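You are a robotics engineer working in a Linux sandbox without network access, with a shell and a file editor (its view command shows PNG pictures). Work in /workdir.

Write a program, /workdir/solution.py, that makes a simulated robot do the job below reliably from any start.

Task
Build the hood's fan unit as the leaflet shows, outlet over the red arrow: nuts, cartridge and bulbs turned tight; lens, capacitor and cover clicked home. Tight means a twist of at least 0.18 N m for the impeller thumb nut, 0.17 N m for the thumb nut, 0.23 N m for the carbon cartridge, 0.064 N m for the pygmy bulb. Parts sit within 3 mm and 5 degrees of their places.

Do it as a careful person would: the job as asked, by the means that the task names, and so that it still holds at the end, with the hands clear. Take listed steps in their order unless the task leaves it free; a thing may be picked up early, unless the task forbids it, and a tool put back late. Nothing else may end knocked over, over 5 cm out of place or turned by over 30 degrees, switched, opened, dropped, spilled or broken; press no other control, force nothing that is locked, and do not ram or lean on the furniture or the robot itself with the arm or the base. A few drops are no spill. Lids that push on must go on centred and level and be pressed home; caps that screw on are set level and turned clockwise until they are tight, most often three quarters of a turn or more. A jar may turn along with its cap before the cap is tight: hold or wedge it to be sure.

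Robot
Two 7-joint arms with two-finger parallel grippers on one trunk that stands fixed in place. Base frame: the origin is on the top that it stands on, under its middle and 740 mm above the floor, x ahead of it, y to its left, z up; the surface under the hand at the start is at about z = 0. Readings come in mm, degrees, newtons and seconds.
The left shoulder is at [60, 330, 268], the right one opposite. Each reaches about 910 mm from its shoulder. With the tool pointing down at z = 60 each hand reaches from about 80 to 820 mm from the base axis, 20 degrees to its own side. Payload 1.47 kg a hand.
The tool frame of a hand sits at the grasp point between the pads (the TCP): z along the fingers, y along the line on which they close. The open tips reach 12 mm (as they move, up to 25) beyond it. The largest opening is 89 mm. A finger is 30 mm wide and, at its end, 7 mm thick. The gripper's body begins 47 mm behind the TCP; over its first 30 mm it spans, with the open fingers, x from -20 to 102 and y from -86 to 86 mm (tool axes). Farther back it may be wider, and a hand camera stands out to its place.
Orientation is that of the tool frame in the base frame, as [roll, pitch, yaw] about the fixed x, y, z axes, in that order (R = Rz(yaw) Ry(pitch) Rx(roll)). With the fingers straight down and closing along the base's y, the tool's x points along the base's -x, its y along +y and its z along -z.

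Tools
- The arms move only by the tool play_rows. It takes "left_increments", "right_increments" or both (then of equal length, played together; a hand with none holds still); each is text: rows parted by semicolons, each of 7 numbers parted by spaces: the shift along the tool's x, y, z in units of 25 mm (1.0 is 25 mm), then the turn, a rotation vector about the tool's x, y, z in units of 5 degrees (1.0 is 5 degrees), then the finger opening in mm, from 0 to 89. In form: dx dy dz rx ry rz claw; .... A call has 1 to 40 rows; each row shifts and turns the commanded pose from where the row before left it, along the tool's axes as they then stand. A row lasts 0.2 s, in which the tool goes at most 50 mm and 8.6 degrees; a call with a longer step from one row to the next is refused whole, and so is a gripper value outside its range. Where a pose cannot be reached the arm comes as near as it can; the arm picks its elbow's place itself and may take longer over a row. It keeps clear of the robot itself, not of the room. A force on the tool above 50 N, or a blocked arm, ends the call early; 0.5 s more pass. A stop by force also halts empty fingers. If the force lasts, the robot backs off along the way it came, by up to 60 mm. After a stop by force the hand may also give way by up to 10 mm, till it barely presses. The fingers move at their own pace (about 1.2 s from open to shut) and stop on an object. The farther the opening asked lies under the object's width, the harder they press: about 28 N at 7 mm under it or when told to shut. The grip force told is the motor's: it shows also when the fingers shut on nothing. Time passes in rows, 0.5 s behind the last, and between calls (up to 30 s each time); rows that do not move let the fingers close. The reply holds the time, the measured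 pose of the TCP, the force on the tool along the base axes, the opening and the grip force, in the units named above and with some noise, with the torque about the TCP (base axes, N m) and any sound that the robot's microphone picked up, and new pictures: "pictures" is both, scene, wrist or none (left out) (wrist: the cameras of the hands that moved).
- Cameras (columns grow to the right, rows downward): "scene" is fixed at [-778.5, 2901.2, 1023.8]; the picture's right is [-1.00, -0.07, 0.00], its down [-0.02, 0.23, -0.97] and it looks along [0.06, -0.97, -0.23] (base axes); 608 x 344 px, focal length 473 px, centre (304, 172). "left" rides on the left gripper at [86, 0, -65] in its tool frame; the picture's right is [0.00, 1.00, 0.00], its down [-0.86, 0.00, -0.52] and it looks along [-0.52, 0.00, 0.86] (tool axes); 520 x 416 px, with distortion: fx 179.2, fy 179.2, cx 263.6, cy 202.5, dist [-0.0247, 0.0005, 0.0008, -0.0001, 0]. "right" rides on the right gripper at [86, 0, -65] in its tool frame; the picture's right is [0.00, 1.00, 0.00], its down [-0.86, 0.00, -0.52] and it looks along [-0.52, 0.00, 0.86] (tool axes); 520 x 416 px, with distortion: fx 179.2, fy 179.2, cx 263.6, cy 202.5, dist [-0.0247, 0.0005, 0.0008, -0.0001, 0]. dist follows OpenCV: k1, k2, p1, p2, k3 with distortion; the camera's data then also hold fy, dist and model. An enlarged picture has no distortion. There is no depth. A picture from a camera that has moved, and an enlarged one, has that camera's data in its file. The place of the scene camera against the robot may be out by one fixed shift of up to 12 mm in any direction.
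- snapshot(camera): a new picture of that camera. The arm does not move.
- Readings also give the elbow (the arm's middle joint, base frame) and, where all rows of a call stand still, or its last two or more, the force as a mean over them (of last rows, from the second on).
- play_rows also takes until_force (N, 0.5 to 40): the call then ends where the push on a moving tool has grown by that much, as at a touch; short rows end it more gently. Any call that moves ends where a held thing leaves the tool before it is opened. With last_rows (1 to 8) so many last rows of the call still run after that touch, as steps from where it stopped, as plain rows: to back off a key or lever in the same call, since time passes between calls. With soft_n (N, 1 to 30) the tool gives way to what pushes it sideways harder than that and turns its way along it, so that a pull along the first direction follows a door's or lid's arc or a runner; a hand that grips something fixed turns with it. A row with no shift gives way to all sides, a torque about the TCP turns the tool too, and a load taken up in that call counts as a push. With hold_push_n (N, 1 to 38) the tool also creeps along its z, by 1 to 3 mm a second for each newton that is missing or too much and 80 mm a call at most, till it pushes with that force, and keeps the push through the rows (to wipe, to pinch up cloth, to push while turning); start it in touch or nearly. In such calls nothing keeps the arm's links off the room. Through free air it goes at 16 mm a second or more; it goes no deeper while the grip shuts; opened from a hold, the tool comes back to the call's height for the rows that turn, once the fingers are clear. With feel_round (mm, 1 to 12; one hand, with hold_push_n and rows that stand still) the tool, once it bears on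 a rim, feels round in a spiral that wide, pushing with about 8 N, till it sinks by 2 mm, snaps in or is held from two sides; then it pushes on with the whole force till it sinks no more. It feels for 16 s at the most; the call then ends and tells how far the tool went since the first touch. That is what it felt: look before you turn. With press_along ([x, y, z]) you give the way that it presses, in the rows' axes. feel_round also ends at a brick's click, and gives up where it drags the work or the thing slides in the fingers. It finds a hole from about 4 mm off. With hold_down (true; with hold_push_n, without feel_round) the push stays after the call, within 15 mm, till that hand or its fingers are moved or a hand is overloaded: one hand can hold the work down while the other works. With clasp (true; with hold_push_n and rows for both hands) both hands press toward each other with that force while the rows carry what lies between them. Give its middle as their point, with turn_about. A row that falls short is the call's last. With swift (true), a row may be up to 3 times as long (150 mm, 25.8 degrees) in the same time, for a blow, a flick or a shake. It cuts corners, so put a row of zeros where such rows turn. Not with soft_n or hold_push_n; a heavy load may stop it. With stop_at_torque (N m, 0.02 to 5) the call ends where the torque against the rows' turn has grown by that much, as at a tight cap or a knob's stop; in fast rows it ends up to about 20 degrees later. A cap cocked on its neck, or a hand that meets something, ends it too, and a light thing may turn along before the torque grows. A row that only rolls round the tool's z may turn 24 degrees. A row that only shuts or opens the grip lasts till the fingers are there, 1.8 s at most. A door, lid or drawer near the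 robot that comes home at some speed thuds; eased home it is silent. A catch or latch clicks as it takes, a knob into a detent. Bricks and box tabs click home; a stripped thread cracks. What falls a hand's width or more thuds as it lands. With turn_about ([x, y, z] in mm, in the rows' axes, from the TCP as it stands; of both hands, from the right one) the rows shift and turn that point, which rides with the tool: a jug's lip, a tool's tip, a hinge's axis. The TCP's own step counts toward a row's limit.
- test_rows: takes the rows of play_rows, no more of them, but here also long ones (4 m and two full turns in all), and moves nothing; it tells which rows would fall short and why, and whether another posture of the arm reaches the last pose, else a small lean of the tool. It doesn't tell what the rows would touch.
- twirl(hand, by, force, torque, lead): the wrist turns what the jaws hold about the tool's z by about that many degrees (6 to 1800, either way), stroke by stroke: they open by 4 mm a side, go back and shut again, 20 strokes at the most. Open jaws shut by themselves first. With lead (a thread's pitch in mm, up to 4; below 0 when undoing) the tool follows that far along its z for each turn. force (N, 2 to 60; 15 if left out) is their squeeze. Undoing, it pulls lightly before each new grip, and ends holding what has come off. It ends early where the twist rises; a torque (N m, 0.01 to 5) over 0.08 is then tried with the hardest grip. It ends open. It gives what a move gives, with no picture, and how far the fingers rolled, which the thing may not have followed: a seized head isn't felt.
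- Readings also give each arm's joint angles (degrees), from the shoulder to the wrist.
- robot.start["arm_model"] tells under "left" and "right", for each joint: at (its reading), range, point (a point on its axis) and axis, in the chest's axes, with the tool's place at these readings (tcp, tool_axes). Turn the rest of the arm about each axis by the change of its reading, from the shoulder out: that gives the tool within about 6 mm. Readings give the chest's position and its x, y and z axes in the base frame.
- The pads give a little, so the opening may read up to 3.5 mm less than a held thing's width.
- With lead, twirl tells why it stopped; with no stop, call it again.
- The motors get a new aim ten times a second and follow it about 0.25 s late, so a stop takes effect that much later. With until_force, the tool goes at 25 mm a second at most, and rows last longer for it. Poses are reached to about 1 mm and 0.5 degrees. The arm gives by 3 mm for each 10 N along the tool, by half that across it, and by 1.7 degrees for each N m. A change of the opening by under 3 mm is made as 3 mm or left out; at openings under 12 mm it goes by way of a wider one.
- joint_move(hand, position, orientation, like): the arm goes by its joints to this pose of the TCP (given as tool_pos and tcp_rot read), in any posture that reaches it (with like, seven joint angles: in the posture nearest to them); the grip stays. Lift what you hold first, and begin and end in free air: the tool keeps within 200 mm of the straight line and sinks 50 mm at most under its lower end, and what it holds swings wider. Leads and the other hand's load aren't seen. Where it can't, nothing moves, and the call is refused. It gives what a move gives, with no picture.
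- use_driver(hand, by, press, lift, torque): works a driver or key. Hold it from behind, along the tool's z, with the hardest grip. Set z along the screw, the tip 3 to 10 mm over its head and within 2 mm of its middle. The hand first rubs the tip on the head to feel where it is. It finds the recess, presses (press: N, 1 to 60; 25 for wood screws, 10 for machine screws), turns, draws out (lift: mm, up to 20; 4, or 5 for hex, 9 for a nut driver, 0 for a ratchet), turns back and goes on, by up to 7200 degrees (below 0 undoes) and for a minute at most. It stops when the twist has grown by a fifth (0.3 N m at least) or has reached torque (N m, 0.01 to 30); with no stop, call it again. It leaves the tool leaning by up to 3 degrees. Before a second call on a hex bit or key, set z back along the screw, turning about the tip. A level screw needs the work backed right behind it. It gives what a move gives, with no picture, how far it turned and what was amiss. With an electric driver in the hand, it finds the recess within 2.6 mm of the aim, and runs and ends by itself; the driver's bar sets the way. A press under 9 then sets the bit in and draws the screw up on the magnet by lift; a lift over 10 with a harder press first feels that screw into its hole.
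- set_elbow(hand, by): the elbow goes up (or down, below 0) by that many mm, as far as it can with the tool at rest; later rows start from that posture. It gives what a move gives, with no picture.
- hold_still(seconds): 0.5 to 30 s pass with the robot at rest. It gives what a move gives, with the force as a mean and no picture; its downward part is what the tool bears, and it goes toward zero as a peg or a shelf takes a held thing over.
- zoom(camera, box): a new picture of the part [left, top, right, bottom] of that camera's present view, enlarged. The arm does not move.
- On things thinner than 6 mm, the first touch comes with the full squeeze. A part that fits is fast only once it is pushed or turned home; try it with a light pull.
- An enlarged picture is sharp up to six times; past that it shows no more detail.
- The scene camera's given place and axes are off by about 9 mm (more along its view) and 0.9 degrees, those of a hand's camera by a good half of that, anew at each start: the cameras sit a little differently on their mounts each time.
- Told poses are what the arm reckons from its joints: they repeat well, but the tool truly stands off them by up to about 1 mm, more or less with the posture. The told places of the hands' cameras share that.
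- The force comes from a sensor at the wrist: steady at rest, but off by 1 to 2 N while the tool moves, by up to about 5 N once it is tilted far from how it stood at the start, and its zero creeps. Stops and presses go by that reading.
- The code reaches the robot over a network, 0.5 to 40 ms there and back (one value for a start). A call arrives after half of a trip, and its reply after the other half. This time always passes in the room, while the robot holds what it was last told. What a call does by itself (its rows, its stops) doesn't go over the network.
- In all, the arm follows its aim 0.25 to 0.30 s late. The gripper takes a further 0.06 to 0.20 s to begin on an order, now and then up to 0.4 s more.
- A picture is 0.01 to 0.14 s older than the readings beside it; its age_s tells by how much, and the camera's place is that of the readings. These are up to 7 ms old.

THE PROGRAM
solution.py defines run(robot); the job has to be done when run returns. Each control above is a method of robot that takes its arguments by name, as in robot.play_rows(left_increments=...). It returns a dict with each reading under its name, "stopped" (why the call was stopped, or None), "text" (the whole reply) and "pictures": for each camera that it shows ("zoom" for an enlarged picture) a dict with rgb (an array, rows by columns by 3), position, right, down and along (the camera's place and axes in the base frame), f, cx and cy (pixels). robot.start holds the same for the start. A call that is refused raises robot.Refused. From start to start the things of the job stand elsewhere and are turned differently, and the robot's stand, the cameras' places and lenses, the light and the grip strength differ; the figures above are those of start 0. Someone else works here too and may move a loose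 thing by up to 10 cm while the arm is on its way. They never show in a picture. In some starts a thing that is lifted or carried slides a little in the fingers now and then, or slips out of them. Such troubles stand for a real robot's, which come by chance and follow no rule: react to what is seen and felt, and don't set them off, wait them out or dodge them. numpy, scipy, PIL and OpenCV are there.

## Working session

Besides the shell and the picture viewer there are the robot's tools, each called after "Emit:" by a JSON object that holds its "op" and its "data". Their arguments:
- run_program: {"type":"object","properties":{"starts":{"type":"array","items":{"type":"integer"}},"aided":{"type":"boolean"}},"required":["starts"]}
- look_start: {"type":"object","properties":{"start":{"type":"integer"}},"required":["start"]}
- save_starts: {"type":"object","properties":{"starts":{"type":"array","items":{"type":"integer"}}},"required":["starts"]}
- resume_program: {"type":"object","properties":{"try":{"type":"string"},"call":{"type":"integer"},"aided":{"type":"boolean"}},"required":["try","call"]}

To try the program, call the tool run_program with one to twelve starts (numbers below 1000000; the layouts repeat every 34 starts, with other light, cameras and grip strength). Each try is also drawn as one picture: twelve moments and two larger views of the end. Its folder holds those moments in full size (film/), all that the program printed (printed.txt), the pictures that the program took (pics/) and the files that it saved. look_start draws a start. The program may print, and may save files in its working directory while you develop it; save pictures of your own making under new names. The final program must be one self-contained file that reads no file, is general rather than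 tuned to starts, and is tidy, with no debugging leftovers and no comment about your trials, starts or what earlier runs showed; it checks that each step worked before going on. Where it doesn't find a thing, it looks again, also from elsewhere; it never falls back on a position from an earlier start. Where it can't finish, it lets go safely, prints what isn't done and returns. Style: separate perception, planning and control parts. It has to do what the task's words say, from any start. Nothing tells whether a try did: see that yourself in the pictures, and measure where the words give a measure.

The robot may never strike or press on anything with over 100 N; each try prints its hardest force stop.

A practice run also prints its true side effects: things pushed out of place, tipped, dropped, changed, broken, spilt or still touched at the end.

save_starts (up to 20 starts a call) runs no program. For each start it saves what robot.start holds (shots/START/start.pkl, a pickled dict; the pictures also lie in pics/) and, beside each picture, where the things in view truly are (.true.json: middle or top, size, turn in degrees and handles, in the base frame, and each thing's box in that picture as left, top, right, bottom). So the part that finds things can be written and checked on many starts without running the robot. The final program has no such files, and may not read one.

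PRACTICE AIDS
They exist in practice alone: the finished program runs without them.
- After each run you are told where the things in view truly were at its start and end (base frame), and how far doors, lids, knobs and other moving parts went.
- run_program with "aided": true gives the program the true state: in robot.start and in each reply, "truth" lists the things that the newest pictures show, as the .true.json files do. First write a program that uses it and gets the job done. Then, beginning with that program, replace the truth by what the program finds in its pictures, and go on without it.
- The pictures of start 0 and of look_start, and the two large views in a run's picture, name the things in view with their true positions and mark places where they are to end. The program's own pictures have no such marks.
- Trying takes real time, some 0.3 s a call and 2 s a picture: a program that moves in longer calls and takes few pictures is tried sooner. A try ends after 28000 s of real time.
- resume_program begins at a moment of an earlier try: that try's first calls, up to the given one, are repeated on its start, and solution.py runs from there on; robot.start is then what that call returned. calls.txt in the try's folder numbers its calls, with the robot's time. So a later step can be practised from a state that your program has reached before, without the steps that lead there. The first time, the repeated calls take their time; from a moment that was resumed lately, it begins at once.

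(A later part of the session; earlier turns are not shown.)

Emit:
{"op": "run_program", "data": {"starts": [4,6,8,9], "aided": true}}

```text
start 4: the program ran to its end; ended at 2698 s after 1705 calls; force stops 0; side effects: none; picture: runs/037_start4/film.png
truly, at the start (base frame, mm): fan plate middle [350.0, -123.0, 60.0], turned -91.0 degrees; rubber grommet middle [211.0, 298.0, 5.0], turned 63.0 degrees; rubber grommet middle [406.0, 66.0, 5.0], turned -172.0 degrees; rubber grommet middle [391.0, 115.0, 5.0], turned 105.0 degrees; fan motor middle [57.0, 215.0, 30.0], turned 88.0 degrees; impeller middle [171.0, 131.0, 18.0], turned 86.0 degrees; fan housing middle [548.0, 312.0, 45.0], turned 131.0 degrees; fan guard middle [248.0, -417.0, 11.0], turned -113.0 degrees; impeller thumb nut middle [225.0, 247.0, 14.0], turned 142.0 degrees; thumb nut middle [97.0, -91.0, 9.0], turned 52.0 degrees; thumb nut middle [302.0, -602.0, 9.0], turned 46.0 degrees; carbon cartridge middle [484.0, -355.0, 20.0], turned -90.0 degrees; pygmy bulb middle [528.0, 49.0, 33.0], turned -88.0 degrees; pygmy bulb middle [530.0, -7.0, 33.0], turned -88.0 degrees; lamp lens middle [519.0, -520.0, 25.0], turned -141.0 degrees; capacitor middle [517.0, -238.0, 12.0], turned -100.0 degrees
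truly, at the end (base frame, mm): fan plate middle [350.0, -123.0, 60.0], turned -91.0 degrees; rubber grommet middle [293.0, 220.0, 5.0], turned -120.0 degrees; rubber grommet middle [490.0, 30.0, 5.0], turned -176.0 degrees; rubber grommet middle [415.0, -78.0, 17.0], turned 161.0 degrees; fan motor middle [169.0, 124.0, 51.0], turned 154.0 degrees; impeller middle [172.0, 130.0, 18.0], turned 86.0 degrees; fan housing middle [385.0, -78.0, 57.0], turned -90.0 degrees; fan guard middle [341.0, -188.0, 93.0], turned 155.0 degrees; impeller thumb nut middle [302.0, 187.0, 14.0], turned 113.0 degrees; thumb nut middle [380.0, 10.0, 115.0], turned -29.0 degrees; carbon cartridge middle [498.0, -136.0, 21.0], turned -54.0 degrees; pygmy bulb middle [342.0, -235.0, 51.0], turned 74.0 degrees; pygmy bulb middle [787.0, -558.0, 12.0], turned 0.0 degrees; lamp lens middle [377.0, -236.0, 50.0], turned -91.0 degrees; capacitor middle [260.0, -152.0, 38.0], turned -104.0 degrees; terminal cover middle [498.0, -72.0, 11.0], turned -87.0 degrees
0.753 3677
[1589 2527] no glide True
[1608 2539] TRUTH [([439.0, -308.0, 35.0], -58.0, 78, [0.0, 71.0])] hand [ 375.4  -304.24  317.46]
[1608 2539] fallen [(0.93, [437.0, -308.0, 36.0], 78), (0.9, [437.0, -308.0, 36.0], 78), (0.9, [437.0, -308.0, 36.0], 78), (0.9, [437.0, -308.0, 36.0], 102), (0.9, [437.0, -308.0, 36.0], 102), (0.9, [437.0, -308.0, 36.0], 78)]
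[1608 2539] search took 34.098
[1608 2539] confirm guard [3.11 2.98] 0.472 108 0.084
[1608 2539] confirm cartridge [-2.1  -0.62] 0.872 250 0.052
[1608 2539] confirm bulb [ 1.97 -0.19] 0.815 151 0.0
[1608 2539] confirm lens [-0.02 -0.04] 1.077 1953 0.022
[1608 2539] sighted []
[1608 2539] sighted []
[1608 2539] sighted []
[1611 2572] confirm lens [1.6  0.18] 1.093 676 0.013
[1611 2572] ends lens [np.float32(0.516974), np.float32(0.4390242)] 1.0
[1611 2572] == lens right 14 4.099 1.029 False
[1614 2596] confirm lens [-0.56 -0.24] 1.072 643 0.0
[1616 2598] confirm lens [ 0.18 -0.05] 0.864 667 0.0
[1618 2602] gripped [-0.46  0.09  0.59] 75.8 76 23.0 [1.6 0.9 0.2]
[1619 2602] confirm lens [-0.11 -0.24] 0.791 607 0.0
[1623 2612] in hand [ 0.11  0.4  -0.76] [ 0.22 -0.39 -0.09] 0.991 608
[1626 2617] set down 1.874
[1629 2620] == lens right 10 3.1 4.2 True
[1632 2624] confirm lens [-1.91  2.85] 0.738 446 0.0
[1636 2629] confirm lens [-0.21 -1.49] 0.668 495 0.0
[1639 2633] gripped [ 0.23  0.39 -0.16] 50.0 50 23.9 [0.2 0.6 1.8]
[1640 2633] confirm lens [-0.79 -1.17] 0.708 601 0.0
[1645 2646] in hand [ 1.21  0.2  -0.46] [-0.66 -0.37 -0.54] 0.733 600
[1646 2646] plate [ 0.93 -0.77  1.99] [0.   0.   0.22] 0.645 3455
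[1649 2654] pushed 3 [ 0.35 -0.28 30.82] [ 2.8  0.6 -0.9]
[1650 2655] pushed 8 [ 0.65 -0.18 29.42] [4.3 0.6 0.3]
[1651 2659] STOPPED stopped in row 3 (right hand): it sank and bears again, or is held from two sides; the commanded pose is now the measured one
[1652 2660] pushed 8 [ 2.25 -1.18  8.12] [1.1 0.8 0.5]
[1656 2664] in hand [ 0.49  0.15 -0.48] [ 0.24 -0.21 -0.04] 0.763 598
[1657 2664] plate [0.41 0.11 0.7 ] [0.  0.  0.1] 0.662 3452
[1659 2672] pushed 3 [-0.74  0.98  6.57] [ 1.7  0.9 -0.5]
[1660 2673] pushed 8 [-1.04  0.98  0.07] [1.4 1.7 0.4]
[1668 2689] HEARD ['heard: snap']
[1668 2689] pressed 30.0 [-0.04 -0.05 -2.73] [-0.2  0.6  1.9] True
[1672 2691] on guide 0 [-1.03 -0.17 -1.18] 1.012 336
[1672 2691] fitted lens True True [-1.03 -0.17 -1.18]
Not done: grommet 2, grommet 3, motor, impeller, impeller nut, guard, thumb nut 2, cartridge, bulb 2, cover
[1675 2698] END real 3317 cpu 760 mem 378

start 6: the program ran to its end; ended at 3512 s after 2249 calls; force stops 0; side effects: none; picture: runs/037_start6/film.png
truly, at the start (base frame, mm): fan plate middle [344.0, -110.0, 60.0], turned -90.0 degrees; rubber grommet middle [287.0, 185.0, 5.0], turned 42.0 degrees; rubber grommet middle [187.0, -238.0, 5.0], turned -112.0 degrees; fan motor middle [73.0, 108.0, 30.0], turned -84.0 degrees; impeller middle [261.0, 357.0, 18.0], turned 124.0 degrees; fan housing middle [481.0, 213.0, 45.0], turned -175.0 degrees; fan guard middle [284.0, -417.0, 11.0], turned -87.0 degrees; impeller thumb nut middle [415.0, 392.0, 14.0], turned 53.0 degrees; thumb nut middle [156.0, -339.0, 9.0], turned -21.0 degrees; carbon cartridge middle [462.0, -386.0, 20.0], turned -92.0 degrees; pygmy bulb middle [308.0, 81.0, 13.0], turned 129.0 degrees; pygmy bulb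 middle [529.0, -29.0, 33.0], turned -93.0 degrees; lamp lens middle [486.0, -569.0, 25.0], turned -78.0 degrees; capacitor middle [533.0, -232.0, 12.0], turned -39.0 degrees; terminal cover middle [529.0, -124.0, 11.0], turned 39.0 degrees; bulb holder middle [531.0, -1.0, 10.0], turned -93.0 degrees
truly, at the end (base frame, mm): fan plate middle [338.0, -114.0, 60.0], turned -92.0 degrees; rubber grommet middle [258.0, 291.0, 9.0], turned -144.0 degrees; impeller middle [363.0, -79.0, 75.0], turned -24.0 degrees; fan housing middle [376.0, -70.0, 57.0], turned -92.0 degrees; fan guard middle [316.0, -157.0, 86.0], turned -70.0 degrees; impeller thumb nut middle [413.0, 163.0, 14.0], turned -5.0 degrees; thumb nut middle [372.0, 18.0, 115.0], turned 115.0 degrees; thumb nut middle [138.0, -329.0, 11.0], turned -64.0 degrees; carbon cartridge middle [171.0, 160.0, 20.0], turned 44.0 degrees; pygmy bulb middle [368.0, -420.0, 13.0], turned -91.0 degrees; pygmy bulb middle [566.0, -11.0, 13.0], turned -14.0 degrees; lamp lens middle [197.0, -397.0, 38.0], turned -77.0 degrees; capacitor middle [247.0, -141.0, 38.0], turned 40.0 degrees; terminal cover middle [342.0, -82.0, 87.0], turned -86.0 degrees
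0.48 -0.01] 0.517 402 0.0
[2140 3375] HEARD ['heard: thud']
[2141 3377] DROPPED lens [ 394.2 -261.6  273.4] holding False
lens: dropped on purpose
[2150 3385] no glide True
[2150 3385] REFUSED joint_move was refused: it found no way there; nothing moved
[2158 3393] plate match [2.13 0.36] 0.693 4261
[2158 3393] REFUSED joint_move was refused: it found no way there; nothing moved
[2160 3400] no glide True
[2179 3414] TRUTH [([197.0, -397.0, 38.0], -77.0, 180, [0.0, 76.0])] hand [ 340.63 -266.52  233.84]
[2179 3414] fallen [(1.11, [199.0, -400.0, 37.0], 1), (1.11, [199.0, -400.0, 37.0], 1), (0.94, [199.0, -400.0, 38.0], 0), (0.58, [202.0, -414.0, 52.0], 28), (0.45, [317.0, -219.0, 57.0], 25), (0.44, [311.0, -214.0, 50.0], 0)]
[2179 3414] search took 35.481
[2179 3414] confirm impeller [-1.26  0.21] 0.417 638 0.015
[2179 3414] confirm thumb nut [ 1.63 -1.39] 0.24 279 0.573
[2179 3414] confirm bulb [2.55 1.62] 0.947 337 0.073
[2179 3414] confirm lens [0.14 0.05] 1.276 1691 0.0
[2179 3414] sighted []
[2179 3414] sighted []
[2179 3414] sighted [('thumb nut', 0.52, 139.0, -328.0)]
[2182 3449] confirm lens [-3.34  1.06] 0.767 612 0.0
[2182 3449] ends lens [np.float32(0.25061178), np.float32(0.46456575)] -1.0
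lens: there is no way to take the lens
[2200 3466] confirm bulb [-2.08  1.97] 0.882 331 0.112
[2200 3466] confirm lens [ 1.22 -0.16] 1.152 1803 0.013
[2200 3466] confirm thumb nut [-3.72 -1.48] 0.707 314 0.272
[2200 3466] sighted []
[2200 3466] sighted []
[2200 3466] sighted []
lens: there is no way to take the lens
[2218 3483] TRUTH [([197.0, -397.0, 38.0], -77.0, 180, [0.0, 76.0])] hand [ 197.01 -398.96   36.87]
[2218 3483] fallen [(1.09, [197.0, -399.0, 37.0], 179), (1.12, [197.0, -399.0, 38.0], 180), (1.12, [197.0, -399.0, 38.0], 0), (1.06, [197.0, -399.0, 37.0], 179), (1.06, [197.0, -399.0, 37.0], 1), (0.5, [193.0, -382.0, 25.0], 90)]
[2218 3483] search took 20.139
[2218 3483] confirm bulb [0.01 0.14] 0.87 330 0.112
[2218 3483] confirm thumb nut [0.07 0.23] 0.701 314 0.272
[2218 3483] confirm lens [-0.01 -0.01] 1.238 1770 0.016
[2218 3483] sighted []
[2218 3483] sighted []
[2218 3483] sighted []
[2221 3506] confirm lens [-1.31  0.36] 1.154 618 0.0
[2221 3506] ends lens [np.float32(0.25388098), np.float32(0.46196795)] 1.0
lens: there is no way to take the lens
[2221 3506] SKIPPED lens the lens couldn't be fitted
Not done: grommet 3, impeller, impeller nut, guard, thumb nut 2, cartridge, bulb 1, bulb 2, cover, lens
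[2224 3512] END real 4635 cpu 987 mem 383

start 8: the program ran to its end; ended at 4062 s after 2629 calls; force stops 0; side effects: fu lens was dropped, not set down; fu cartridge was dropped, not set down; fu scroll was dropped, not set down; fu motor was dropped, not set down; picture: runs/037_start8/film.png
truly, at the start (base frame, mm): fan plate middle [305.0, -125.0, 60.0], turned -83.0 degrees; rubber grommet middle [248.0, 89.0, 5.0], turned -14.0 degrees; rubber grommet middle [363.0, 80.0, 5.0], turned -54.0 degrees; fan motor middle [441.0, 364.0, 30.0], turned -63.0 degrees; impeller middle [263.0, 235.0, 18.0], turned -92.0 degrees; fan housing middle [506.0, 189.0, 45.0], turned -92.0 degrees; fan guard middle [264.0, -459.0, 11.0], turned 6.0 degrees; impeller thumb nut middle [149.0, 254.0, 14.0], turned -148.0 degrees; thumb nut middle [366.0, -600.0, 9.0], turned -13.0 degrees; thumb nut middle [523.0, -572.0, 9.0], turned -23.0 degrees; carbon cartridge middle [456.0, -382.0, 20.0], turned 8.0 degrees; pygmy bulb middle [307.0, 91.0, 13.0], turned 83.0 degrees; pygmy bulb middle [163.0, 95.0, 13.0], turned 94.0 degrees; lamp lens middle [503.0, -492.0, 38.0], turned -88.0 degrees; capacitor middle [496.0, -209.0, 12.0], turned -174.0 degrees; terminal cover middle [508.0, -124.0, 11.0], turned -79.0 degrees
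truly, at the end (base frame, mm): fan plate middle [304.0, -125.0, 60.0], turned -83.0 degrees; rubber grommet middle [364.0, -73.0, 17.0], turned -147.0 degrees; rubber grommet middle [397.0, 275.0, 9.0], turned 62.0 degrees; fan motor middle [317.0, -70.0, 45.0], turned 37.0 degrees; impeller middle [439.0, -84.0, 28.0], turned 167.0 degrees; fan housing middle [305.0, 154.0, 45.0], turned 135.0 degrees; fan guard middle [330.0, -77.0, 84.0], turned 97.0 degrees; impeller thumb nut middle [474.0, 380.0, 13.0], turned 52.0 degrees; thumb nut middle [556.0, -65.0, 12.0], turned -92.0 degrees; thumb nut middle [317.0, 11.0, 115.0], turned 62.0 degrees; carbon cartridge middle [334.0, -76.0, 99.0], turned 73.0 degrees; pygmy bulb middle [310.0, -237.0, 51.0], turned -76.0 degrees; pygmy bulb middle [380.0, -229.0, 51.0], turned -45.0 degrees; lamp lens middle [345.0, -233.0, 50.0], turned -83.0 degrees; capacitor middle [315.0, -58.0, 116.0], turned 144.0 degrees; terminal cover middle [537.0, -49.0, 33.0], turned 178.0 degrees
6 0.0
[2507 3896] confirm lens [ 0.06 -0.57] 0.772 582 0.007
[2509 3900] gripped [-0.34  0.06 -0.32] 49.9 50 23.3 [ 0.5  0.8 -0.2]
[2510 3900] confirm lens [-0.84 -1.14] 0.493 468 0.0
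[2513 3906] HEARD ['heard: thud']
[2514 3907] DROPPED lens [ 400.2 -228.1  155.6] holding False
lens: dropped on purpose
[2528 3919] plate match [-0.34 -0.02] 0.969 2593
[2546 3934] TRUTH [([433.0, -356.0, 25.0], -82.0, 90, [0.0, 50.0])] hand [ 344.36 -234.17  127.5 ]
[2546 3934] fallen [(0.98, [434.0, -356.0, 24.0], 89), (1.05, [434.0, -356.0, 25.0], 90), (1.05, [434.0, -356.0, 25.0], 90), (1.05, [434.0, -356.0, 25.0], 90), (1.05, [434.0, -356.0, 25.0], 90), (0.93, [434.0, -356.0, 24.0], 91)]
[2546 3934] search took 43.007
[2546 3934] confirm motor [-0.7  -2.32] 0.667 33 None
[2546 3934] confirm impeller nut [0. 0.] 0.0 0 None
[2546 3934] confirm guard [-0.74  0.89] 0.276 416 None
[2546 3934] confirm impeller [1.36 2.39] 0.654 483 0.038
[2546 3934] confirm cartridge [-1.1   0.03] 0.425 872 0.094
[2546 3934] confirm lens [ 0.02 -0.  ] 1.108 964 0.011
[2546 3934] sighted []
[2546 3934] sighted []
[2546 3934] sighted []
[2549 3968] confirm lens [-1.66  4.15] 0.834 676 0.02
[2549 3968] ends lens [np.float32(0.5095773), np.float32(0.4126854)] 1.0
[2549 3968] == lens right 12 2.554 1.015 False
[2552 3985] confirm lens [ 1.45 -3.57] 0.544 667 0.0
[2554 3988] confirm lens [0.16 0.36] 0.505 676 0.007
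[2557 3992] gripped [-0.14 -0.79  0.59] 76.0 76 24.0 [0.4 0.1 0.4]
[2558 3992] confirm lens [-0.19  0.74] 0.538 632 0.0
[2562 4001] in hand [-1.   -0.23  1.05] [-1.32  1.03 -0.31] 0.739 630
[2564 4004] set down 2.872
[2567 4007] == lens right 23 3.098 3.957 True
[2570 4012] confirm lens [ 1.43 -3.14] 0.758 359 0.0
[2574 4016] confirm lens [0.24 0.02] 0.657 428 0.0
[2576 4020] gripped [-0.17  0.85 -0.02] 49.9 50 23.2 [ 0.6  0.2 -0.3]
[2577 4020] confirm lens [-0.69  0.75] 0.505 420 0.0
[2581 4028] in hand [-0.33 -0.47 -0.44] [-0.81  0.05 -0.19] 0.799 424
[2582 4028] plate [ 0.51  0.27 -0.15] [-0.   -0.    0.28] 0.729 1997
[2585 4037] pushed 3 [0.29 0.49 7.8 ] [0.3 0.3 0.4]
[2586 4039] pushed 8 [ 0.59 -0.61  0.6 ] [0.6 0.  0.5]
[2596 4053] HEARD ['heard: snap']
[2596 4053] pressed 30.0 [0.47 0.1  0.24] [-0.7  0.   1.1] True
[2600 4056] on guide 0 [ 0.33 -0.03 -0.11] 0.927 338
[2600 4056] fitted lens True True [ 0.33 -0.03 -0.11]
Not done: grommet 2, grommet 3, motor, impeller, impeller nut, housing, guard, thumb nut 2, cartridge, cover, capacitor
[2603 4062] END real 5172 cpu 1033 mem 387

start 9: the program ran to its end; ended at 3032 s after 1838 calls; force stops 0; side effects: fu lens was dropped, not set down; fu scroll was dropped, not set down; fu motor was dropped, not set down; fu cartridge was dropped, not set down; picture: runs/037_start9/film.png
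truly, at the start (base frame, mm): fan plate middle [344.0, -110.0, 60.0], turned -90.0 degrees; rubber grommet middle [159.0, -19.0, 5.0], turned 99.0 degrees; rubber grommet middle [166.0, -154.0, 5.0], turned -11.0 degrees; fan motor middle [261.0, 126.0, 30.0], turned -117.0 degrees; impeller middle [235.0, 355.0, 18.0], turned -3.0 degrees; fan housing middle [469.0, 198.0, 45.0], turned -89.0 degrees; fan guard middle [282.0, -389.0, 11.0], turned -86.0 degrees; impeller thumb nut middle [158.0, 180.0, 14.0], turned -9.0 degrees; thumb nut middle [257.0, -611.0, 9.0], turned -130.0 degrees; carbon cartridge middle [467.0, -346.0, 20.0], turned -89.0 degrees; pygmy bulb middle [463.0, 381.0, 13.0], turned -25.0 degrees; pygmy bulb middle [620.0, 136.0, 13.0], turned -6.0 degrees; lamp lens middle [503.0, -476.0, 25.0], turned -95.0 degrees; capacitor middle [512.0, -243.0, 12.0], turned 7.0 degrees; terminal cover middle [520.0, -179.0, 11.0], turned -28.0 degrees; leaflet middle [673.0, -130.0, 133.0], turned -90.0 degrees
truly, at the end (base frame, mm): fan plate middle [344.0, -110.0, 60.0], turned -90.0 degrees; rubber grommet middle [408.0, -64.0, 17.0], turned 124.0 degrees; rubber grommet middle [139.0, -294.0, 5.0], turned 140.0 degrees; fan motor middle [365.0, -77.0, 47.0], turned 150.0 degrees; impeller middle [367.0, -73.0, 75.0], turned -102.0 degrees; fan housing middle [380.0, -65.0, 57.0], turned -90.0 degrees; fan guard middle [373.0, -65.0, 113.0], turned 90.0 degrees; impeller thumb nut middle [299.0, 34.0, 25.0], turned 156.0 degrees; thumb nut middle [360.0, -172.0, 21.0], turned 92.0 degrees; carbon cartridge middle [502.0, -256.0, 21.0], turned -109.0 degrees; pygmy bulb middle [463.0, 381.0, 13.0], turned -25.0 degrees; pygmy bulb middle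 [337.0, -222.0, 51.0], turned -144.0 degrees; lamp lens middle [372.0, -222.0, 50.0], turned -90.0 degrees; capacitor middle [533.0, -298.0, 12.0], turned 95.0 degrees; terminal cover middle [370.0, -85.0, 125.0], turned -164.0 degrees
 [-1.4 -0.1  1.4]
[1718 2882] pushed 8 [ 0.25 -1.57 14.83] [-1.4  0.5  1.7]
[1719 2890] STOPPED stopped in row 3 (left hand): it sank and bears again, or is held from two sides; the commanded pose is now the measured one
[1720 2891] pushed 8 [-6.45 -1.77  6.93] [-1.2  0.5  2.4]
lens: the lens doesn't go in
[1726 2900] in hand [-0.01 -0.35  2.9 ] [ 0.28  1.13 -0.1 ] 0.486 477
[1726 2900] in hand [ 6.23 -0.07  3.66] [ 0.01 -7.6   0.5 ] 0.68 486
[1728 2904] set down 0.919
[1733 2909] REFUSED joint_move was refused: it found no way there; nothing moved
[1735 2916] no glide True
[1748 2927] plate match [-0.4   1.24] 0.934 3316
[1761 2940] no glide True
[1761 2940] REFUSED joint_move was refused: it found no way there; nothing moved
[1769 2948] confirm impeller nut [ 0.01 -0.06] 0.841 320 0.053
[1769 2948] confirm lens [ 0.72 -0.87] 0.968 1792 0.057
[1769 2948] sighted []
[1769 2948] sighted []
[1769 2948] sighted []
[1769 2948] == lens left 5 2.669 2.69 True
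[1772 2952] confirm lens [0.29 0.02] 0.888 665 0.0
[1775 2956] confirm lens [-0.22  0.04] 0.88 676 0.0
[1777 2960] gripped [ 0.13 -0.6  -0.22] 50.4 50 21.9 [0.2 0.4 0.9]
[1778 2960] confirm lens [0.35 0.19] 0.786 629 0.0
[1782 2968] in hand [-0.48  0.48  1.76] [ 1.18 -0.52  0.93] 0.711 611
[1783 2968] plate [ 1.09  0.27 -0.12] [-0.   -0.    0.32] 0.806 2333
[1787 2977] pushed 3 [-1.44 -0.77 18.03] [-0.2  0.8  0.9]
[1788 2979] pushed 8 [-2.24 -1.47  7.13] [-0.6  0.5  1. ]
[1790 2989] pushed 8 [7.26 2.83 7.53] [-0.5  0.4  1.7]
[1794 2994] in hand [ 1.57  0.05 -1.6 ] [ 0.92 -3.04 -0.36] 0.719 573
[1795 2994] plate [-0.15  0.01 -0.09] [ 0.    0.   -0.02] 0.806 2430
[1798 3003] pushed 3 [ 0.45 -0.32  8.22] [0.2 0.3 0.6]
[1799 3004] pushed 8 [ 0.85 -0.12  8.12] [0.1 0.6 0.8]
[1800 3009] STOPPED stopped in row 3 (left hand): it sank and bears again, or is held from two sides; the commanded pose is now the measured one
[1801 3010] pushed 8 [-1.25 -0.32 -0.88] [-0.7  1.9  4. ]
[1809 3023] HEARD ['heard: snap']
[1809 3023] pressed 30.0 [ 0.81 -1.1  -1.27] [-5.4  9.1 22.4] False
[1810 3024] STOPPED stopped in row 2 (left hand): the held thing left the tool; the commanded pose is now the measured one
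[1813 3025] on guide 0 [-0.12 -0.36 -0.32] 1.215 303
[1813 3025] fitted lens True True [-0.12 -0.36 -0.32]
[1815 3027] REFUSED joint_move was refused: it found no way there; nothing moved
Not done: grommet 3, impeller, impeller nut, thumb nut 2, cartridge, bulb 2, cover, capacitor
[1817 3032] END real 4190 cpu 798 mem 367
```

```bash
cd /workdir; wc -l src/*.py; grep -h "DROPPED\|TRUTH\|fallen\|SKIPPED\|^[a-z]" runs/037_start*/printed.txt | cut -c1-200 | head -200
```

```text
   266 src/a_geometry.py
   287 src/b_parts.py
   525 src/c_perception.py
   105 src/d_kinematics.py
   335 src/e_planning.py
   180 src/f_control.py
   627 src/h_job.py
  2325 total
[103 115] DROPPED grommet 1 [408.3  14.9 157.5] holding False
grommet 1: dropped on purpose
[145 177] TRUTH [([490.0, 30.0, 5.0], -176.0, 0, [0.0, 9.0])] hand [407.54  16.29 134.81]
[145 177] fallen [(0.76, [489.0, 30.0, 4.0], 180), (0.76, [489.0, 30.0, 4.0], 180), (0.75, [489.0, 30.0, 4.0], 0), (0.73, [490.0, 30.0, 3.0], 4), (0.72, [490.0, 30.0, 3.0], 175), (0.71, [490.0, 30.0, 
[186 264] DROPPED grommet 2 [332.   23.4  98. ] holding False
grommet 2: dropped on purpose
[222 302] TRUTH [([415.0, -79.0, 17.0], 161.0, 0, [12.0, 21.0])] hand [330.09  23.13  74.41]
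[222 302] fallen [(0.56, [480.0, 31.0, 17.0], 0), (0.56, [480.0, 31.0, 17.0], 0), (0.53, [480.0, 31.0, 16.0], 180), (0.48, [479.0, 29.0, 21.0], 90), (0.48, [480.0, 31.0, 17.0], 1), (0.47, [480.0, 31.0
grommet 2: the grommet isn't where it was
grommet 2: the grommet isn't where it was
[266 357] TRUTH [([490.0, 30.0, 5.0], -176.0, 0, [0.0, 9.0])] hand [483.32  29.52  16.5 ]
[266 357] fallen [(0.52, [488.0, 31.0, 12.0], 16), (0.52, [488.0, 31.0, 12.0], 16), (0.51, [488.0, 31.0, 16.0], 180), (0.48, [489.0, 31.0, 15.0], 40), (0.46, [489.0, 29.0, 20.0], 25), (0.45, [486.0, 2
grommet 2: there is no way to take the grommet
[266 357] SKIPPED grommet 2 the grommet 2 couldn't be fitted
grommet 3: there is no way to take the grommet
grommet 3: there is no way to take the grommet
grommet 3: there is no way to take the grommet
[322 427] TRUTH [([490.0, 30.0, 5.0], -176.0, 0, [0.0, 9.0])] hand [487.89  31.98  12.15]
[322 427] fallen [(0.5, [487.0, 32.0, 17.0], 0), (0.5, [487.0, 32.0, 17.0], 0), (0.49, [486.0, 32.0, 20.0], 25), (0.48, [486.0, 32.0, 17.0], 21), (0.45, [484.0, 32.0, 21.0], 19), (0.45, [416.0, -74.0,
grommet 3: the grommet isn't where it was
[330 458] SKIPPED grommet 3 the grommet 3 couldn't be fitted
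[347 489] DROPPED motor [209.3  79.8 112.1] holding False
motor: dropped on purpose
[382 518] TRUTH [([169.0, 124.0, 51.0], 154.0, 28, [7.0, 94.0])] hand [200.53  68.44 101.52]
[382 518] fallen [(0.47, [169.0, 142.0, 50.0], 0), (0.47, [169.0, 142.0, 50.0], 0), (0.45, [170.0, 144.0, 42.0], 0), (0.42, [170.0, 143.0, 42.0], 5), (0.42, [164.0, 134.0, 45.0], 4), (0.39, [169.0, 14
motor: the motor isn't where it was
motor: the motor isn't where it was
[446 626] TRUTH [([169.0, 124.0, 51.0], 154.0, 28, [7.0, 94.0])] hand [169.06 142.45  50.  ]
[446 626] fallen [(0.42, [164.0, 136.0, 50.0], 0), (0.42, [164.0, 136.0, 50.0], 0), (0.42, [165.0, 141.0, 56.0], 25), (0.42, [165.0, 138.0, 42.0], 0), (0.39, [170.0, 142.0, 42.0], 0), (0.38, [166.0, 1
motor: there is no way to take the motor
[446 626] SKIPPED motor the motor couldn't be fitted
impeller: there is no way to take the impeller
impeller: there is no way to take the impeller
impeller: there is no way to take the impeller
[517 752] TRUTH [([172.0, 130.0, 18.0], 86.0, 0, [0.0, 36.0])] hand [170.3 130.4  18. ]
[517 752] fallen [(0.93, [170.0, 131.0, 18.0], 0), (0.93, [170.0, 131.0, 18.0], 0), (0.88, [170.0, 131.0, 17.0], 1), (0.88, [170.0, 131.0, 17.0], 1), (0.78, [170.0, 131.0, 20.0], 176), (0.77, [170.0, 
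impeller: there is no way to take the impeller
[517 752] SKIPPED impeller the impeller couldn't be fitted
[532 808] DROPPED impeller nut [344.1  -5.7 147.5] holding False
impeller nut: dropped on purpose
[566 839] TRUTH [([302.0, 187.0, 14.0], 113.0, 180, [0.0, 28.0])] hand [343.13  -5.51 122.95]
[566 839] fallen [(0.1, [459.0, -20.0, 26.0], 0), (0.1, [459.0, -20.0, 26.0], 0), (0.1, [457.0, -25.0, 25.0], 90), (0.1, [451.0, -19.0, 27.0], 50), (0.1, [459.0, -19.0, 25.0], 90), (0.09, [458.0, -17.
impeller nut: the impeller nut isn't where it was
impeller nut: the impeller nut isn't where it was
[628 933] TRUTH [([302.0, 187.0, 14.0], 113.0, 180, [0.0, 28.0])] hand [306.48 185.61  13.55]
[628 933] fallen [(0.86, [300.0, 189.0, 14.0], 180), (0.86, [300.0, 189.0, 14.0], 180), (0.85, [300.0, 189.0, 16.0], 179), (0.83, [300.0, 189.0, -0.0], 3), (0.68, [302.0, 190.0, 2.0], 14), (0.6, [298.
impeller nut: there is no way to take the impeller nut
[628 933] SKIPPED impeller nut the impeller nut couldn't be fitted
[640 963] DROPPED housing [501.2 125.7 256.6] holding False
housing: dropped on purpose
[676 996] TRUTH [([538.0, 163.0, 45.0], 39.0, 0, [0.0, 90.0])] hand [587.71 134.29 215.26]
[676 996] fallen [(0.83, [538.0, 163.0, 45.0], 0), (0.83, [538.0, 163.0, 45.0], 0), (0.81, [538.0, 163.0, 46.0], 0), (0.35, [536.0, 151.0, 45.0], 180), (0.34, [537.0, 163.0, 45.0], 180), (0.3, [535.0,
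[719 1109] DROPPED guard [375.8 -90.9 186.5] holding False
guard: dropped on purpose
[757 1153] TRUTH [([332.0, -170.0, 88.0], 133.0, 59, [7.0, 169.0])] hand [375.79 -87.78 161.01]
[757 1153] fallen [(0.56, [364.0, -182.0, 164.0], 89), (0.59, [365.0, -181.0, 164.0], 90), (0.58, [356.0, -165.0, 112.0], 90), (0.53, [358.0, -162.0, 113.0], 93), (0.52, [364.0, -182.0, 162.0], 89), (
guard: there is no way to take the guard
guard: there is no way to take the guard
[798 1222] TRUTH [([332.0, -170.0, 88.0], 133.0, 59, [7.0, 169.0])] hand [ 365.04 -182.82  163.64]
[798 1222] fallen [(0.45, [332.0, -157.0, 111.0], 92), (0.47, [331.0, -157.0, 112.0], 90), (0.46, [345.0, -177.0, 120.0], 90), (0.45, [305.0, -134.0, 202.0], 90), (0.44, [378.0, -100.0, 112.0], 180), 
guard: there is no way to take the guard
[798 1222] SKIPPED guard the guard couldn't be fitted
[815 1280] DROPPED thumb nut 1 [379.5   7.9 193.6] holding False
thumb nut 1: dropped on purpose
[849 1309] TRUTH [([324.0, 54.0, 13.0], -156.0, 90, [-4.0, 29.0])] hand [379.91   9.29 174.  ]
[849 1309] fallen [(0.78, [322.0, 54.0, 10.0], 91), (0.78, [322.0, 54.0, 10.0], 91), (0.77, [322.0, 55.0, 10.0], 91), (0.72, [323.0, 54.0, 12.0], 90), (0.72, [320.0, 59.0, 10.0], 86), (0.71, [323.0, 5
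thumb nut 2: there is no way to take the thumb nut
thumb nut 2: there is no way to take the thumb nut
thumb nut 2: there is no way to take the thumb nut
[989 1546] TRUTH [([324.0, 54.0, 13.0], -156.0, 90, [-4.0, 29.0])] hand [323.58  55.95   9.68]
[989 1546] fallen [(0.69, [323.0, 54.0, 16.0], 92), (0.69, [323.0, 54.0, 16.0], 92), (0.68, [323.0, 55.0, 12.0], 90), (0.66, [323.0, 54.0, 12.0], 90), (0.64, [322.0, 56.0, 15.0], 81), (0.63, [323.0, 5
[1003 1594] DROPPED thumb nut 2 [ 363.5 -115.6  255.5] holding False
thumb nut 2: dropped on purpose
[1003 1594] SKIPPED thumb nut 2 the thumb nut 2 couldn't be fitted
[1018 1613] DROPPED cartridge [378.6 -80.  286.7] holding False
cartridge: dropped on purpose
[1057 1659] TRUTH [([498.0, -136.0, 21.0], -54.0, 178, [-2.0, 43.0])] hand [378.32 -79.23 256.34]
[1057 1659] fallen [(0.8, [497.0, -134.0, 22.0], 179), (0.8, [497.0, -134.0, 22.0], 178), (0.79, [497.0, -134.0, 22.0], 179), (0.78, [497.0, -134.0, 22.0], 179), (0.77, [497.0, -134.0, 22.0], 179), (0
cartridge: there is no way to take the cartridge
cartridge: there is no way to take the cartridge
[1099 1744] TRUTH [([498.0, -136.0, 21.0], -54.0, 178, [-2.0, 43.0])] hand [ 496.48 -136.65   21.72]
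[1099 1744] fallen [(0.67, [496.0, -136.0, 22.0], 177), (0.67, [496.0, -136.0, 22.0], 178), (0.66, [496.0, -136.0, 22.0], 178), (0.66, [498.0, -135.0, 19.0], 174), (0.66, [496.0, -137.0, 22.0], 178), 
cartridge: there is no way to take the cartridge
[1099 1744] SKIPPED cartridge the cartridge couldn't be fitted
[1113 1802] DROPPED bulb 1 [ 344.4 -234.6  273.8] holding False
bulb 1: dropped on purpose
[1153 1851] TRUTH [([528.0, 49.0, 33.0], -88.0, 0, [4.0, 61.0])] hand [ 345.28 -233.46  246.4 ]
[1153 1851] fallen [(0.51, [251.0, -212.0, 26.0], 84), (0.51, [251.0, -212.0, 26.0], 84), (0.49, [251.0, -212.0, 26.0], 84), (0.47, [253.0, -228.0, 23.0], 94), (0.45, [254.0, -226.0, 33.0], 90), (0.44
bulb 1: the bulb isn't where it was
bulb 1: the bulb isn't where it was
[1214 1957] TRUTH [([528.0, 49.0, 33.0], -88.0, 0, [4.0, 61.0])] hand [ 251.22 -212.15   26.48]
[1214 1957] fallen [(0.47, [253.0, -213.0, 20.0], 99), (0.47, [253.0, -213.0, 20.0], 99), (0.42, [403.0, -140.0, 158.0], 17), (0.38, [259.0, -202.0, 47.0], 25), (0.37, [247.0, -218.0, 33.0], 90), (0.3
bulb 2: there is no way to take the bulb
bulb 2: there is no way to take the bulb
bulb 2: there is no way to take the bulb
[1340 2145] TRUTH [([342.0, -235.0, 51.0], 74.0, 0, [22.0, 79.0])] hand [ 253.05 -216.91   19.79]
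[1340 2145] fallen [(0.58, [351.0, -179.0, 47.0], 25), (0.58, [351.0, -179.0, 47.0], 25), (0.57, [349.0, -182.0, 47.0], 25), (0.54, [357.0, -185.0, 47.0], 25), (0.54, [357.0, -183.0, 39.0], 25), (0.52
bulb 2: there is no way to take the bulb
[1340 2145] SKIPPED bulb 2 the bulb 2 couldn't be fitted
cover: the cover isn't where it was
cover: the cover isn't where it was
cover: the cover isn't where it was
[1404 2211] TRUTH [] hand [ 253.09 -686.7    10.95]
[1404 2211] fallen [(0.56, [253.0, -687.0, 11.0], 0), (0.56, [253.0, -687.0, 11.0], 0), (0.54, [253.0, -689.0, 11.0], 0), (0.53, [252.0, -687.0, 11.0], 180), (0.53, [253.0, -688.0, 11.0], 180), (0.52,
cover: the cover isn't where it was
[1407 2223] SKIPPED cover the cover couldn't be fitted
[1423 2246] DROPPED capacitor [ 244.3 -140.3  226.2] holding False
capacitor: dropped on purpose
[1463 2303] TRUTH [([71.0, -115.0, 13.0], -131.0, 90, [-3.0, 28.0])] hand [ 258.3  -153.32  204.37]
[1463 2303] fallen []
capacitor: the capacitor isn't home
[1572 2503] DROPPED lens [ 423.5 -288.2  362.2] holding False
lens: dropped on purpose
[1608 2539] TRUTH [([439.0, -308.0, 35.0], -58.0, 78, [0.0, 71.0])] hand [ 375.4  -304.24  317.46]
[1608 2539] fallen [(0.93, [437.0, -308.0, 36.0], 78), (0.9, [437.0, -308.0, 36.0], 78), (0.9, [437.0, -308.0, 36.0], 78), (0.9, [437.0, -308.0, 36.0], 102), (0.9, [437.0, -308.0, 36.0], 102), (0.9, [
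grommet 1: the grommet isn't where it was
[135 176] DROPPED grommet 1 [369.3 -95.1 118.6] holding False
grommet 1: dropped on purpose
[174 220] TRUTH [([259.0, -183.0, 17.0], -99.0, 0, [12.0, 21.0])] hand [368.41 -94.15  95.89]
[174 220] fallen [(0.83, [262.0, -184.0, 16.0], 0), (0.83, [262.0, -184.0, 16.0], 0), (0.82, [262.0, -184.0, 16.0], 180), (0.72, [261.0, -185.0, 17.0], 12), (0.6, [262.0, -185.0, 20.0], 25), (0.55, [2
[215 295] DROPPED grommet 2 [299.8 140.8 167.6] holding False
grommet 2: dropped on purpose
[249 322] TRUTH [([168.0, 121.0, 5.0], -56.0, 0, [0.0, 9.0])] hand [300.59 140.49 144.6 ]
[249 322] fallen [(0.77, [256.0, 291.0, 11.0], 93), (0.77, [256.0, 291.0, 11.0], 93), (0.76, [256.0, 291.0, 11.0], 93), (0.76, [256.0, 291.0, 11.0], 94), (0.75, [256.0, 291.0, 11.0], 95), (0.73, [256.
grommet 3: there is no way to take the grommet
grommet 3: there is no way to take the grommet
grommet 3: there is no way to take the grommet
[332 411] TRUTH [([258.0, 291.0, 9.0], -144.0, 90, [-3.0, 20.0])] hand [257.56 292.17  11.24]
[332 411] fallen [(0.62, [258.0, 292.0, 12.0], 96), (0.62, [258.0, 292.0, 12.0], 96), (0.62, [258.0, 292.0, 11.0], 84), (0.61, [258.0, 292.0, 13.0], 88), (0.58, [257.0, 292.0, 9.0], 90), (0.55, [257.0
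grommet 3: there is no way to take the grommet
[332 411] SKIPPED grommet 3 the grommet 3 couldn't be fitted
[347 449] DROPPED motor [372.4 -64.4 114.9] holding False
motor: dropped on purpose
[383 490] TRUTH [([302.0, -16.0, 48.0], -76.0, 11, [10.0, 86.0])] hand [367.59 -57.21 108.9 ]
[383 490] fallen [(0.72, [287.0, -12.0, 56.0], 10), (0.7, [287.0, -12.0, 55.0], 10), (0.47, [287.0, -10.0, 50.0], 0), (0.47, [290.0, -11.0, 52.0], 5), (0.4, [290.0, -10.0, 42.0], 0), (0.38, [517.0, -1
motor: the motor isn't home
[459 630] TRUTH [([365.0, -77.0, 48.0], 150.0, 10, [12.0, 83.0])] hand [366.44 -55.13  53.78]
[459 630] fallen [(0.71, [365.0, -60.0, 48.0], 9), (0.66, [365.0, -60.0, 48.0], 9), (0.64, [365.0, -60.0, 48.0], 10), (0.53, [366.0, -59.0, 50.0], 0), (0.49, [367.0, -59.0, 49.0], 10), (0.47, [366.0, 
motor: the motor doesn't come up
[494 697] TRUTH [([365.0, -77.0, 48.0], 150.0, 9, [12.0, 83.0])] hand [364.5  -60.12  48.41]
[494 697] fallen [(0.73, [367.0, -76.0, 45.0], 10), (0.67, [366.0, -61.0, 46.0], 10), (0.64, [367.0, -60.0, 47.0], 9), (0.62, [380.0, -68.0, 47.0], 13), (0.57, [368.0, -60.0, 46.0], 9), (0.54, [364.0,
[528 782] DROPPED impeller [337.5 -50.3 175.8] holding False
impeller: dropped on purpose
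[569 836] TRUTH [([316.0, 30.0, 38.0], 88.0, 9, [12.0, 65.0])] hand [354.89  -4.55 157.16]
[569 836] fallen [(0.8, [315.0, 32.0, 36.0], 9), (0.8, [315.0, 32.0, 36.0], 9), (0.79, [315.0, 32.0, 36.0], 9), (0.79, [315.0, 32.0, 36.0], 9), (0.79, [315.0, 32.0, 36.0], 9), (0.79, [315.0, 32.0, 36.
impeller: the impeller isn't home
[653 1034] TRUTH [([367.0, -73.0, 76.0], -148.0, 9, [46.0, 105.0])] hand [366.16 -70.58  82.86]
[653 1034] fallen [(0.86, [368.0, -72.0, 76.0], 10), (0.86, [368.0, -72.0, 76.0], 10), (0.47, [366.0, -75.0, 82.0], 0), (0.45, [370.0, -77.0, 62.0], 11), (0.38, [371.0, -73.0, 50.0], 4), (0.36, [373.0
impeller: the impeller isn't home
[736 1208] TRUTH [([367.0, -73.0, 76.0], -170.0, 9, [45.0, 106.0])] hand [367.45 -69.4   77.41]
[736 1208] fallen [(0.78, [368.0, -71.0, 76.0], 10), (0.78, [368.0, -71.0, 76.0], 10), (0.44, [370.0, -72.0, 49.0], 7), (0.42, [370.0, -72.0, 49.0], 6), (0.38, [372.0, -75.0, 63.0], 15), (0.38, [365.0
impeller: the impeller isn't home
[762 1308] SKIPPED impeller the impeller couldn't be fitted
[777 1333] DROPPED impeller nut [381.4  42.5 191.9] holding False
impeller nut: dropped on purpose
[813 1361] TRUTH [([413.0, 163.0, 14.0], -5.0, 180, [0.0, 28.0])] hand [382.23  43.16 166.65]
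[813 1361] fallen [(0.81, [412.0, 164.0, 14.0], 180), (0.81, [412.0, 164.0, 14.0], 180), (0.75, [412.0, 164.0, 15.0], 178), (0.74, [412.0, 164.0, 15.0], 178), (0.74, [412.0, 164.0, 15.0], 178), (0.69,
impeller nut: there is no way to take the impeller nut
impeller nut: there is no way to take the impeller nut
[851 1402] TRUTH [([413.0, 163.0, 14.0], -5.0, 180, [0.0, 28.0])] hand [412.76 165.59  13.55]
[851 1402] fallen [(0.67, [413.0, 165.0, 14.0], 180), (0.67, [413.0, 165.0, 14.0], 180), (0.66, [412.0, 165.0, 17.0], 177), (0.65, [413.0, 165.0, 1.0], 3), (0.64, [412.0, 165.0, 17.0], 178), (0.53, [4
impeller nut: there is no way to take the impeller nut
[851 1402] SKIPPED impeller nut the impeller nut couldn't be fitted
[865 1437] DROPPED housing [450.4  63.3 241.8] holding False
housing: dropped on purpose
[903 1480] TRUTH [([468.0, 61.0, 60.0], 5.0, 9, [-1.0, 120.0])] hand [518.73  10.87 199.38]
[903 1480] fallen [(0.61, [467.0, 60.0, 59.0], 9), (0.58, [467.0, 60.0, 59.0], 9), (0.58, [467.0, 60.0, 59.0], 9), (0.57, [467.0, 60.0, 59.0], 9), (0.32, [463.0, 63.0, 45.0], 0), (0.29, [466.0, 62.0, 
[936 1568] DROPPED guard [373.1 -64.9 165.1] holding False
guard: dropped on purpose
[972 1606] TRUTH [([356.0, -119.0, 125.0], -88.0, 9, [94.0, 156.0])] hand [372.62 -64.73 143.7 ]
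[972 1606] fallen [(0.86, [358.0, -121.0, 112.0], 171), (0.83, [358.0, -121.0, 112.0], 172), (0.61, [357.0, -119.0, 125.0], 9), (0.6, [357.0, -119.0, 125.0], 9), (0.59, [357.0, -119.0, 125.0], 9), (0.
guard: there is no way to take the guard
guard: there is no way to take the guard
[1017 1706] TRUTH [([356.0, -119.0, 125.0], -88.0, 9, [94.0, 156.0])] hand [ 357.61 -120.32  111.68]
[1017 1706] fallen [(0.85, [358.0, -120.0, 109.0], 172), (0.82, [358.0, -120.0, 110.0], 172), (0.81, [357.0, -118.0, 124.0], 9), (0.71, [358.0, -120.0, 114.0], 174), (0.57, [357.0, -119.0, 112.0], 180
guard: there is no way to take the guard
[1017 1706] SKIPPED guard the guard couldn't be fitted
thumb nut 1: the right arm did not get through: out of reach
thumb nut 1: the left arm did not get through: out of reach
thumb nut 1: the right arm did not get through: out of reach
[1097 1855] TRUTH [([156.0, -339.0, 9.0], -21.0, 0, [0.0, 17.0])] hand [ 155.94 -340.11    8.4 ]
[1097 1855] fallen [(0.56, [157.0, -342.0, 8.0], 180), (0.56, [157.0, -342.0, 8.0], 180), (0.56, [156.0, -342.0, 8.0], 4), (0.55, [156.0, -341.0, 8.0], 0), (0.54, [157.0, -341.0, 14.0], 174), (0.52, [
thumb nut 2: there is no way to take the thumb nut
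thumb nut 2: there is no way to take the thumb nut
thumb nut 2: there is no way to take the thumb nut
[1232 2062] TRUTH [([156.0, -339.0, 9.0], -21.0, 0, [0.0, 17.0])] hand [ 156.42 -340.62    8.4 ]
[1232 2062] fallen [(0.83, [156.0, -340.0, 8.0], 180), (0.83, [156.0, -340.0, 8.0], 180), (0.83, [157.0, -341.0, 3.0], 3), (0.81, [157.0, -341.0, 3.0], 2), (0.8, [157.0, -341.0, 3.0], 4), (0.78, [156.
thumb nut 2: there is no way to take the thumb nut
[1232 2062] SKIPPED thumb nut 2 the thumb nut 2 couldn't be fitted
[1245 2089] DROPPED cartridge [ 385.9 -102.6  213.9] holding False
cartridge: dropped on purpose
[1282 2123] TRUTH [([435.0, -269.0, 43.0], -114.0, 25, [-10.0, 96.0])] hand [ 385.66 -102.2   183.55]
[1282 2123] fallen [(0.58, [435.0, -259.0, 12.0], 168), (0.54, [434.0, -258.0, 13.0], 169), (0.5, [431.0, -254.0, 25.0], 163), (0.49, [431.0, -254.0, 24.0], 163), (0.49, [430.0, -253.0, 26.0], 166), (
cartridge: there is no way to take the cartridge
cartridge: there is no way to take the cartridge
[1318 2173] TRUTH [([435.0, -269.0, 43.0], -114.0, 25, [-10.0, 96.0])] hand [ 435.05 -260.84   11.99]
[1318 2173] fallen [(0.69, [436.0, -269.0, 43.0], 25), (0.64, [436.0, -269.0, 43.0], 25), (0.53, [433.0, -259.0, 15.0], 166), (0.53, [433.0, -259.0, 15.0], 166), (0.47, [434.0, -268.0, 43.0], 25), (0.
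cartridge: the plate isn't where it was
[1332 2222] SKIPPED cartridge the cartridge couldn't be fitted
[1363 2280] DROPPED bulb 1 [ 389.9 -167.2  211.8] holding False
```

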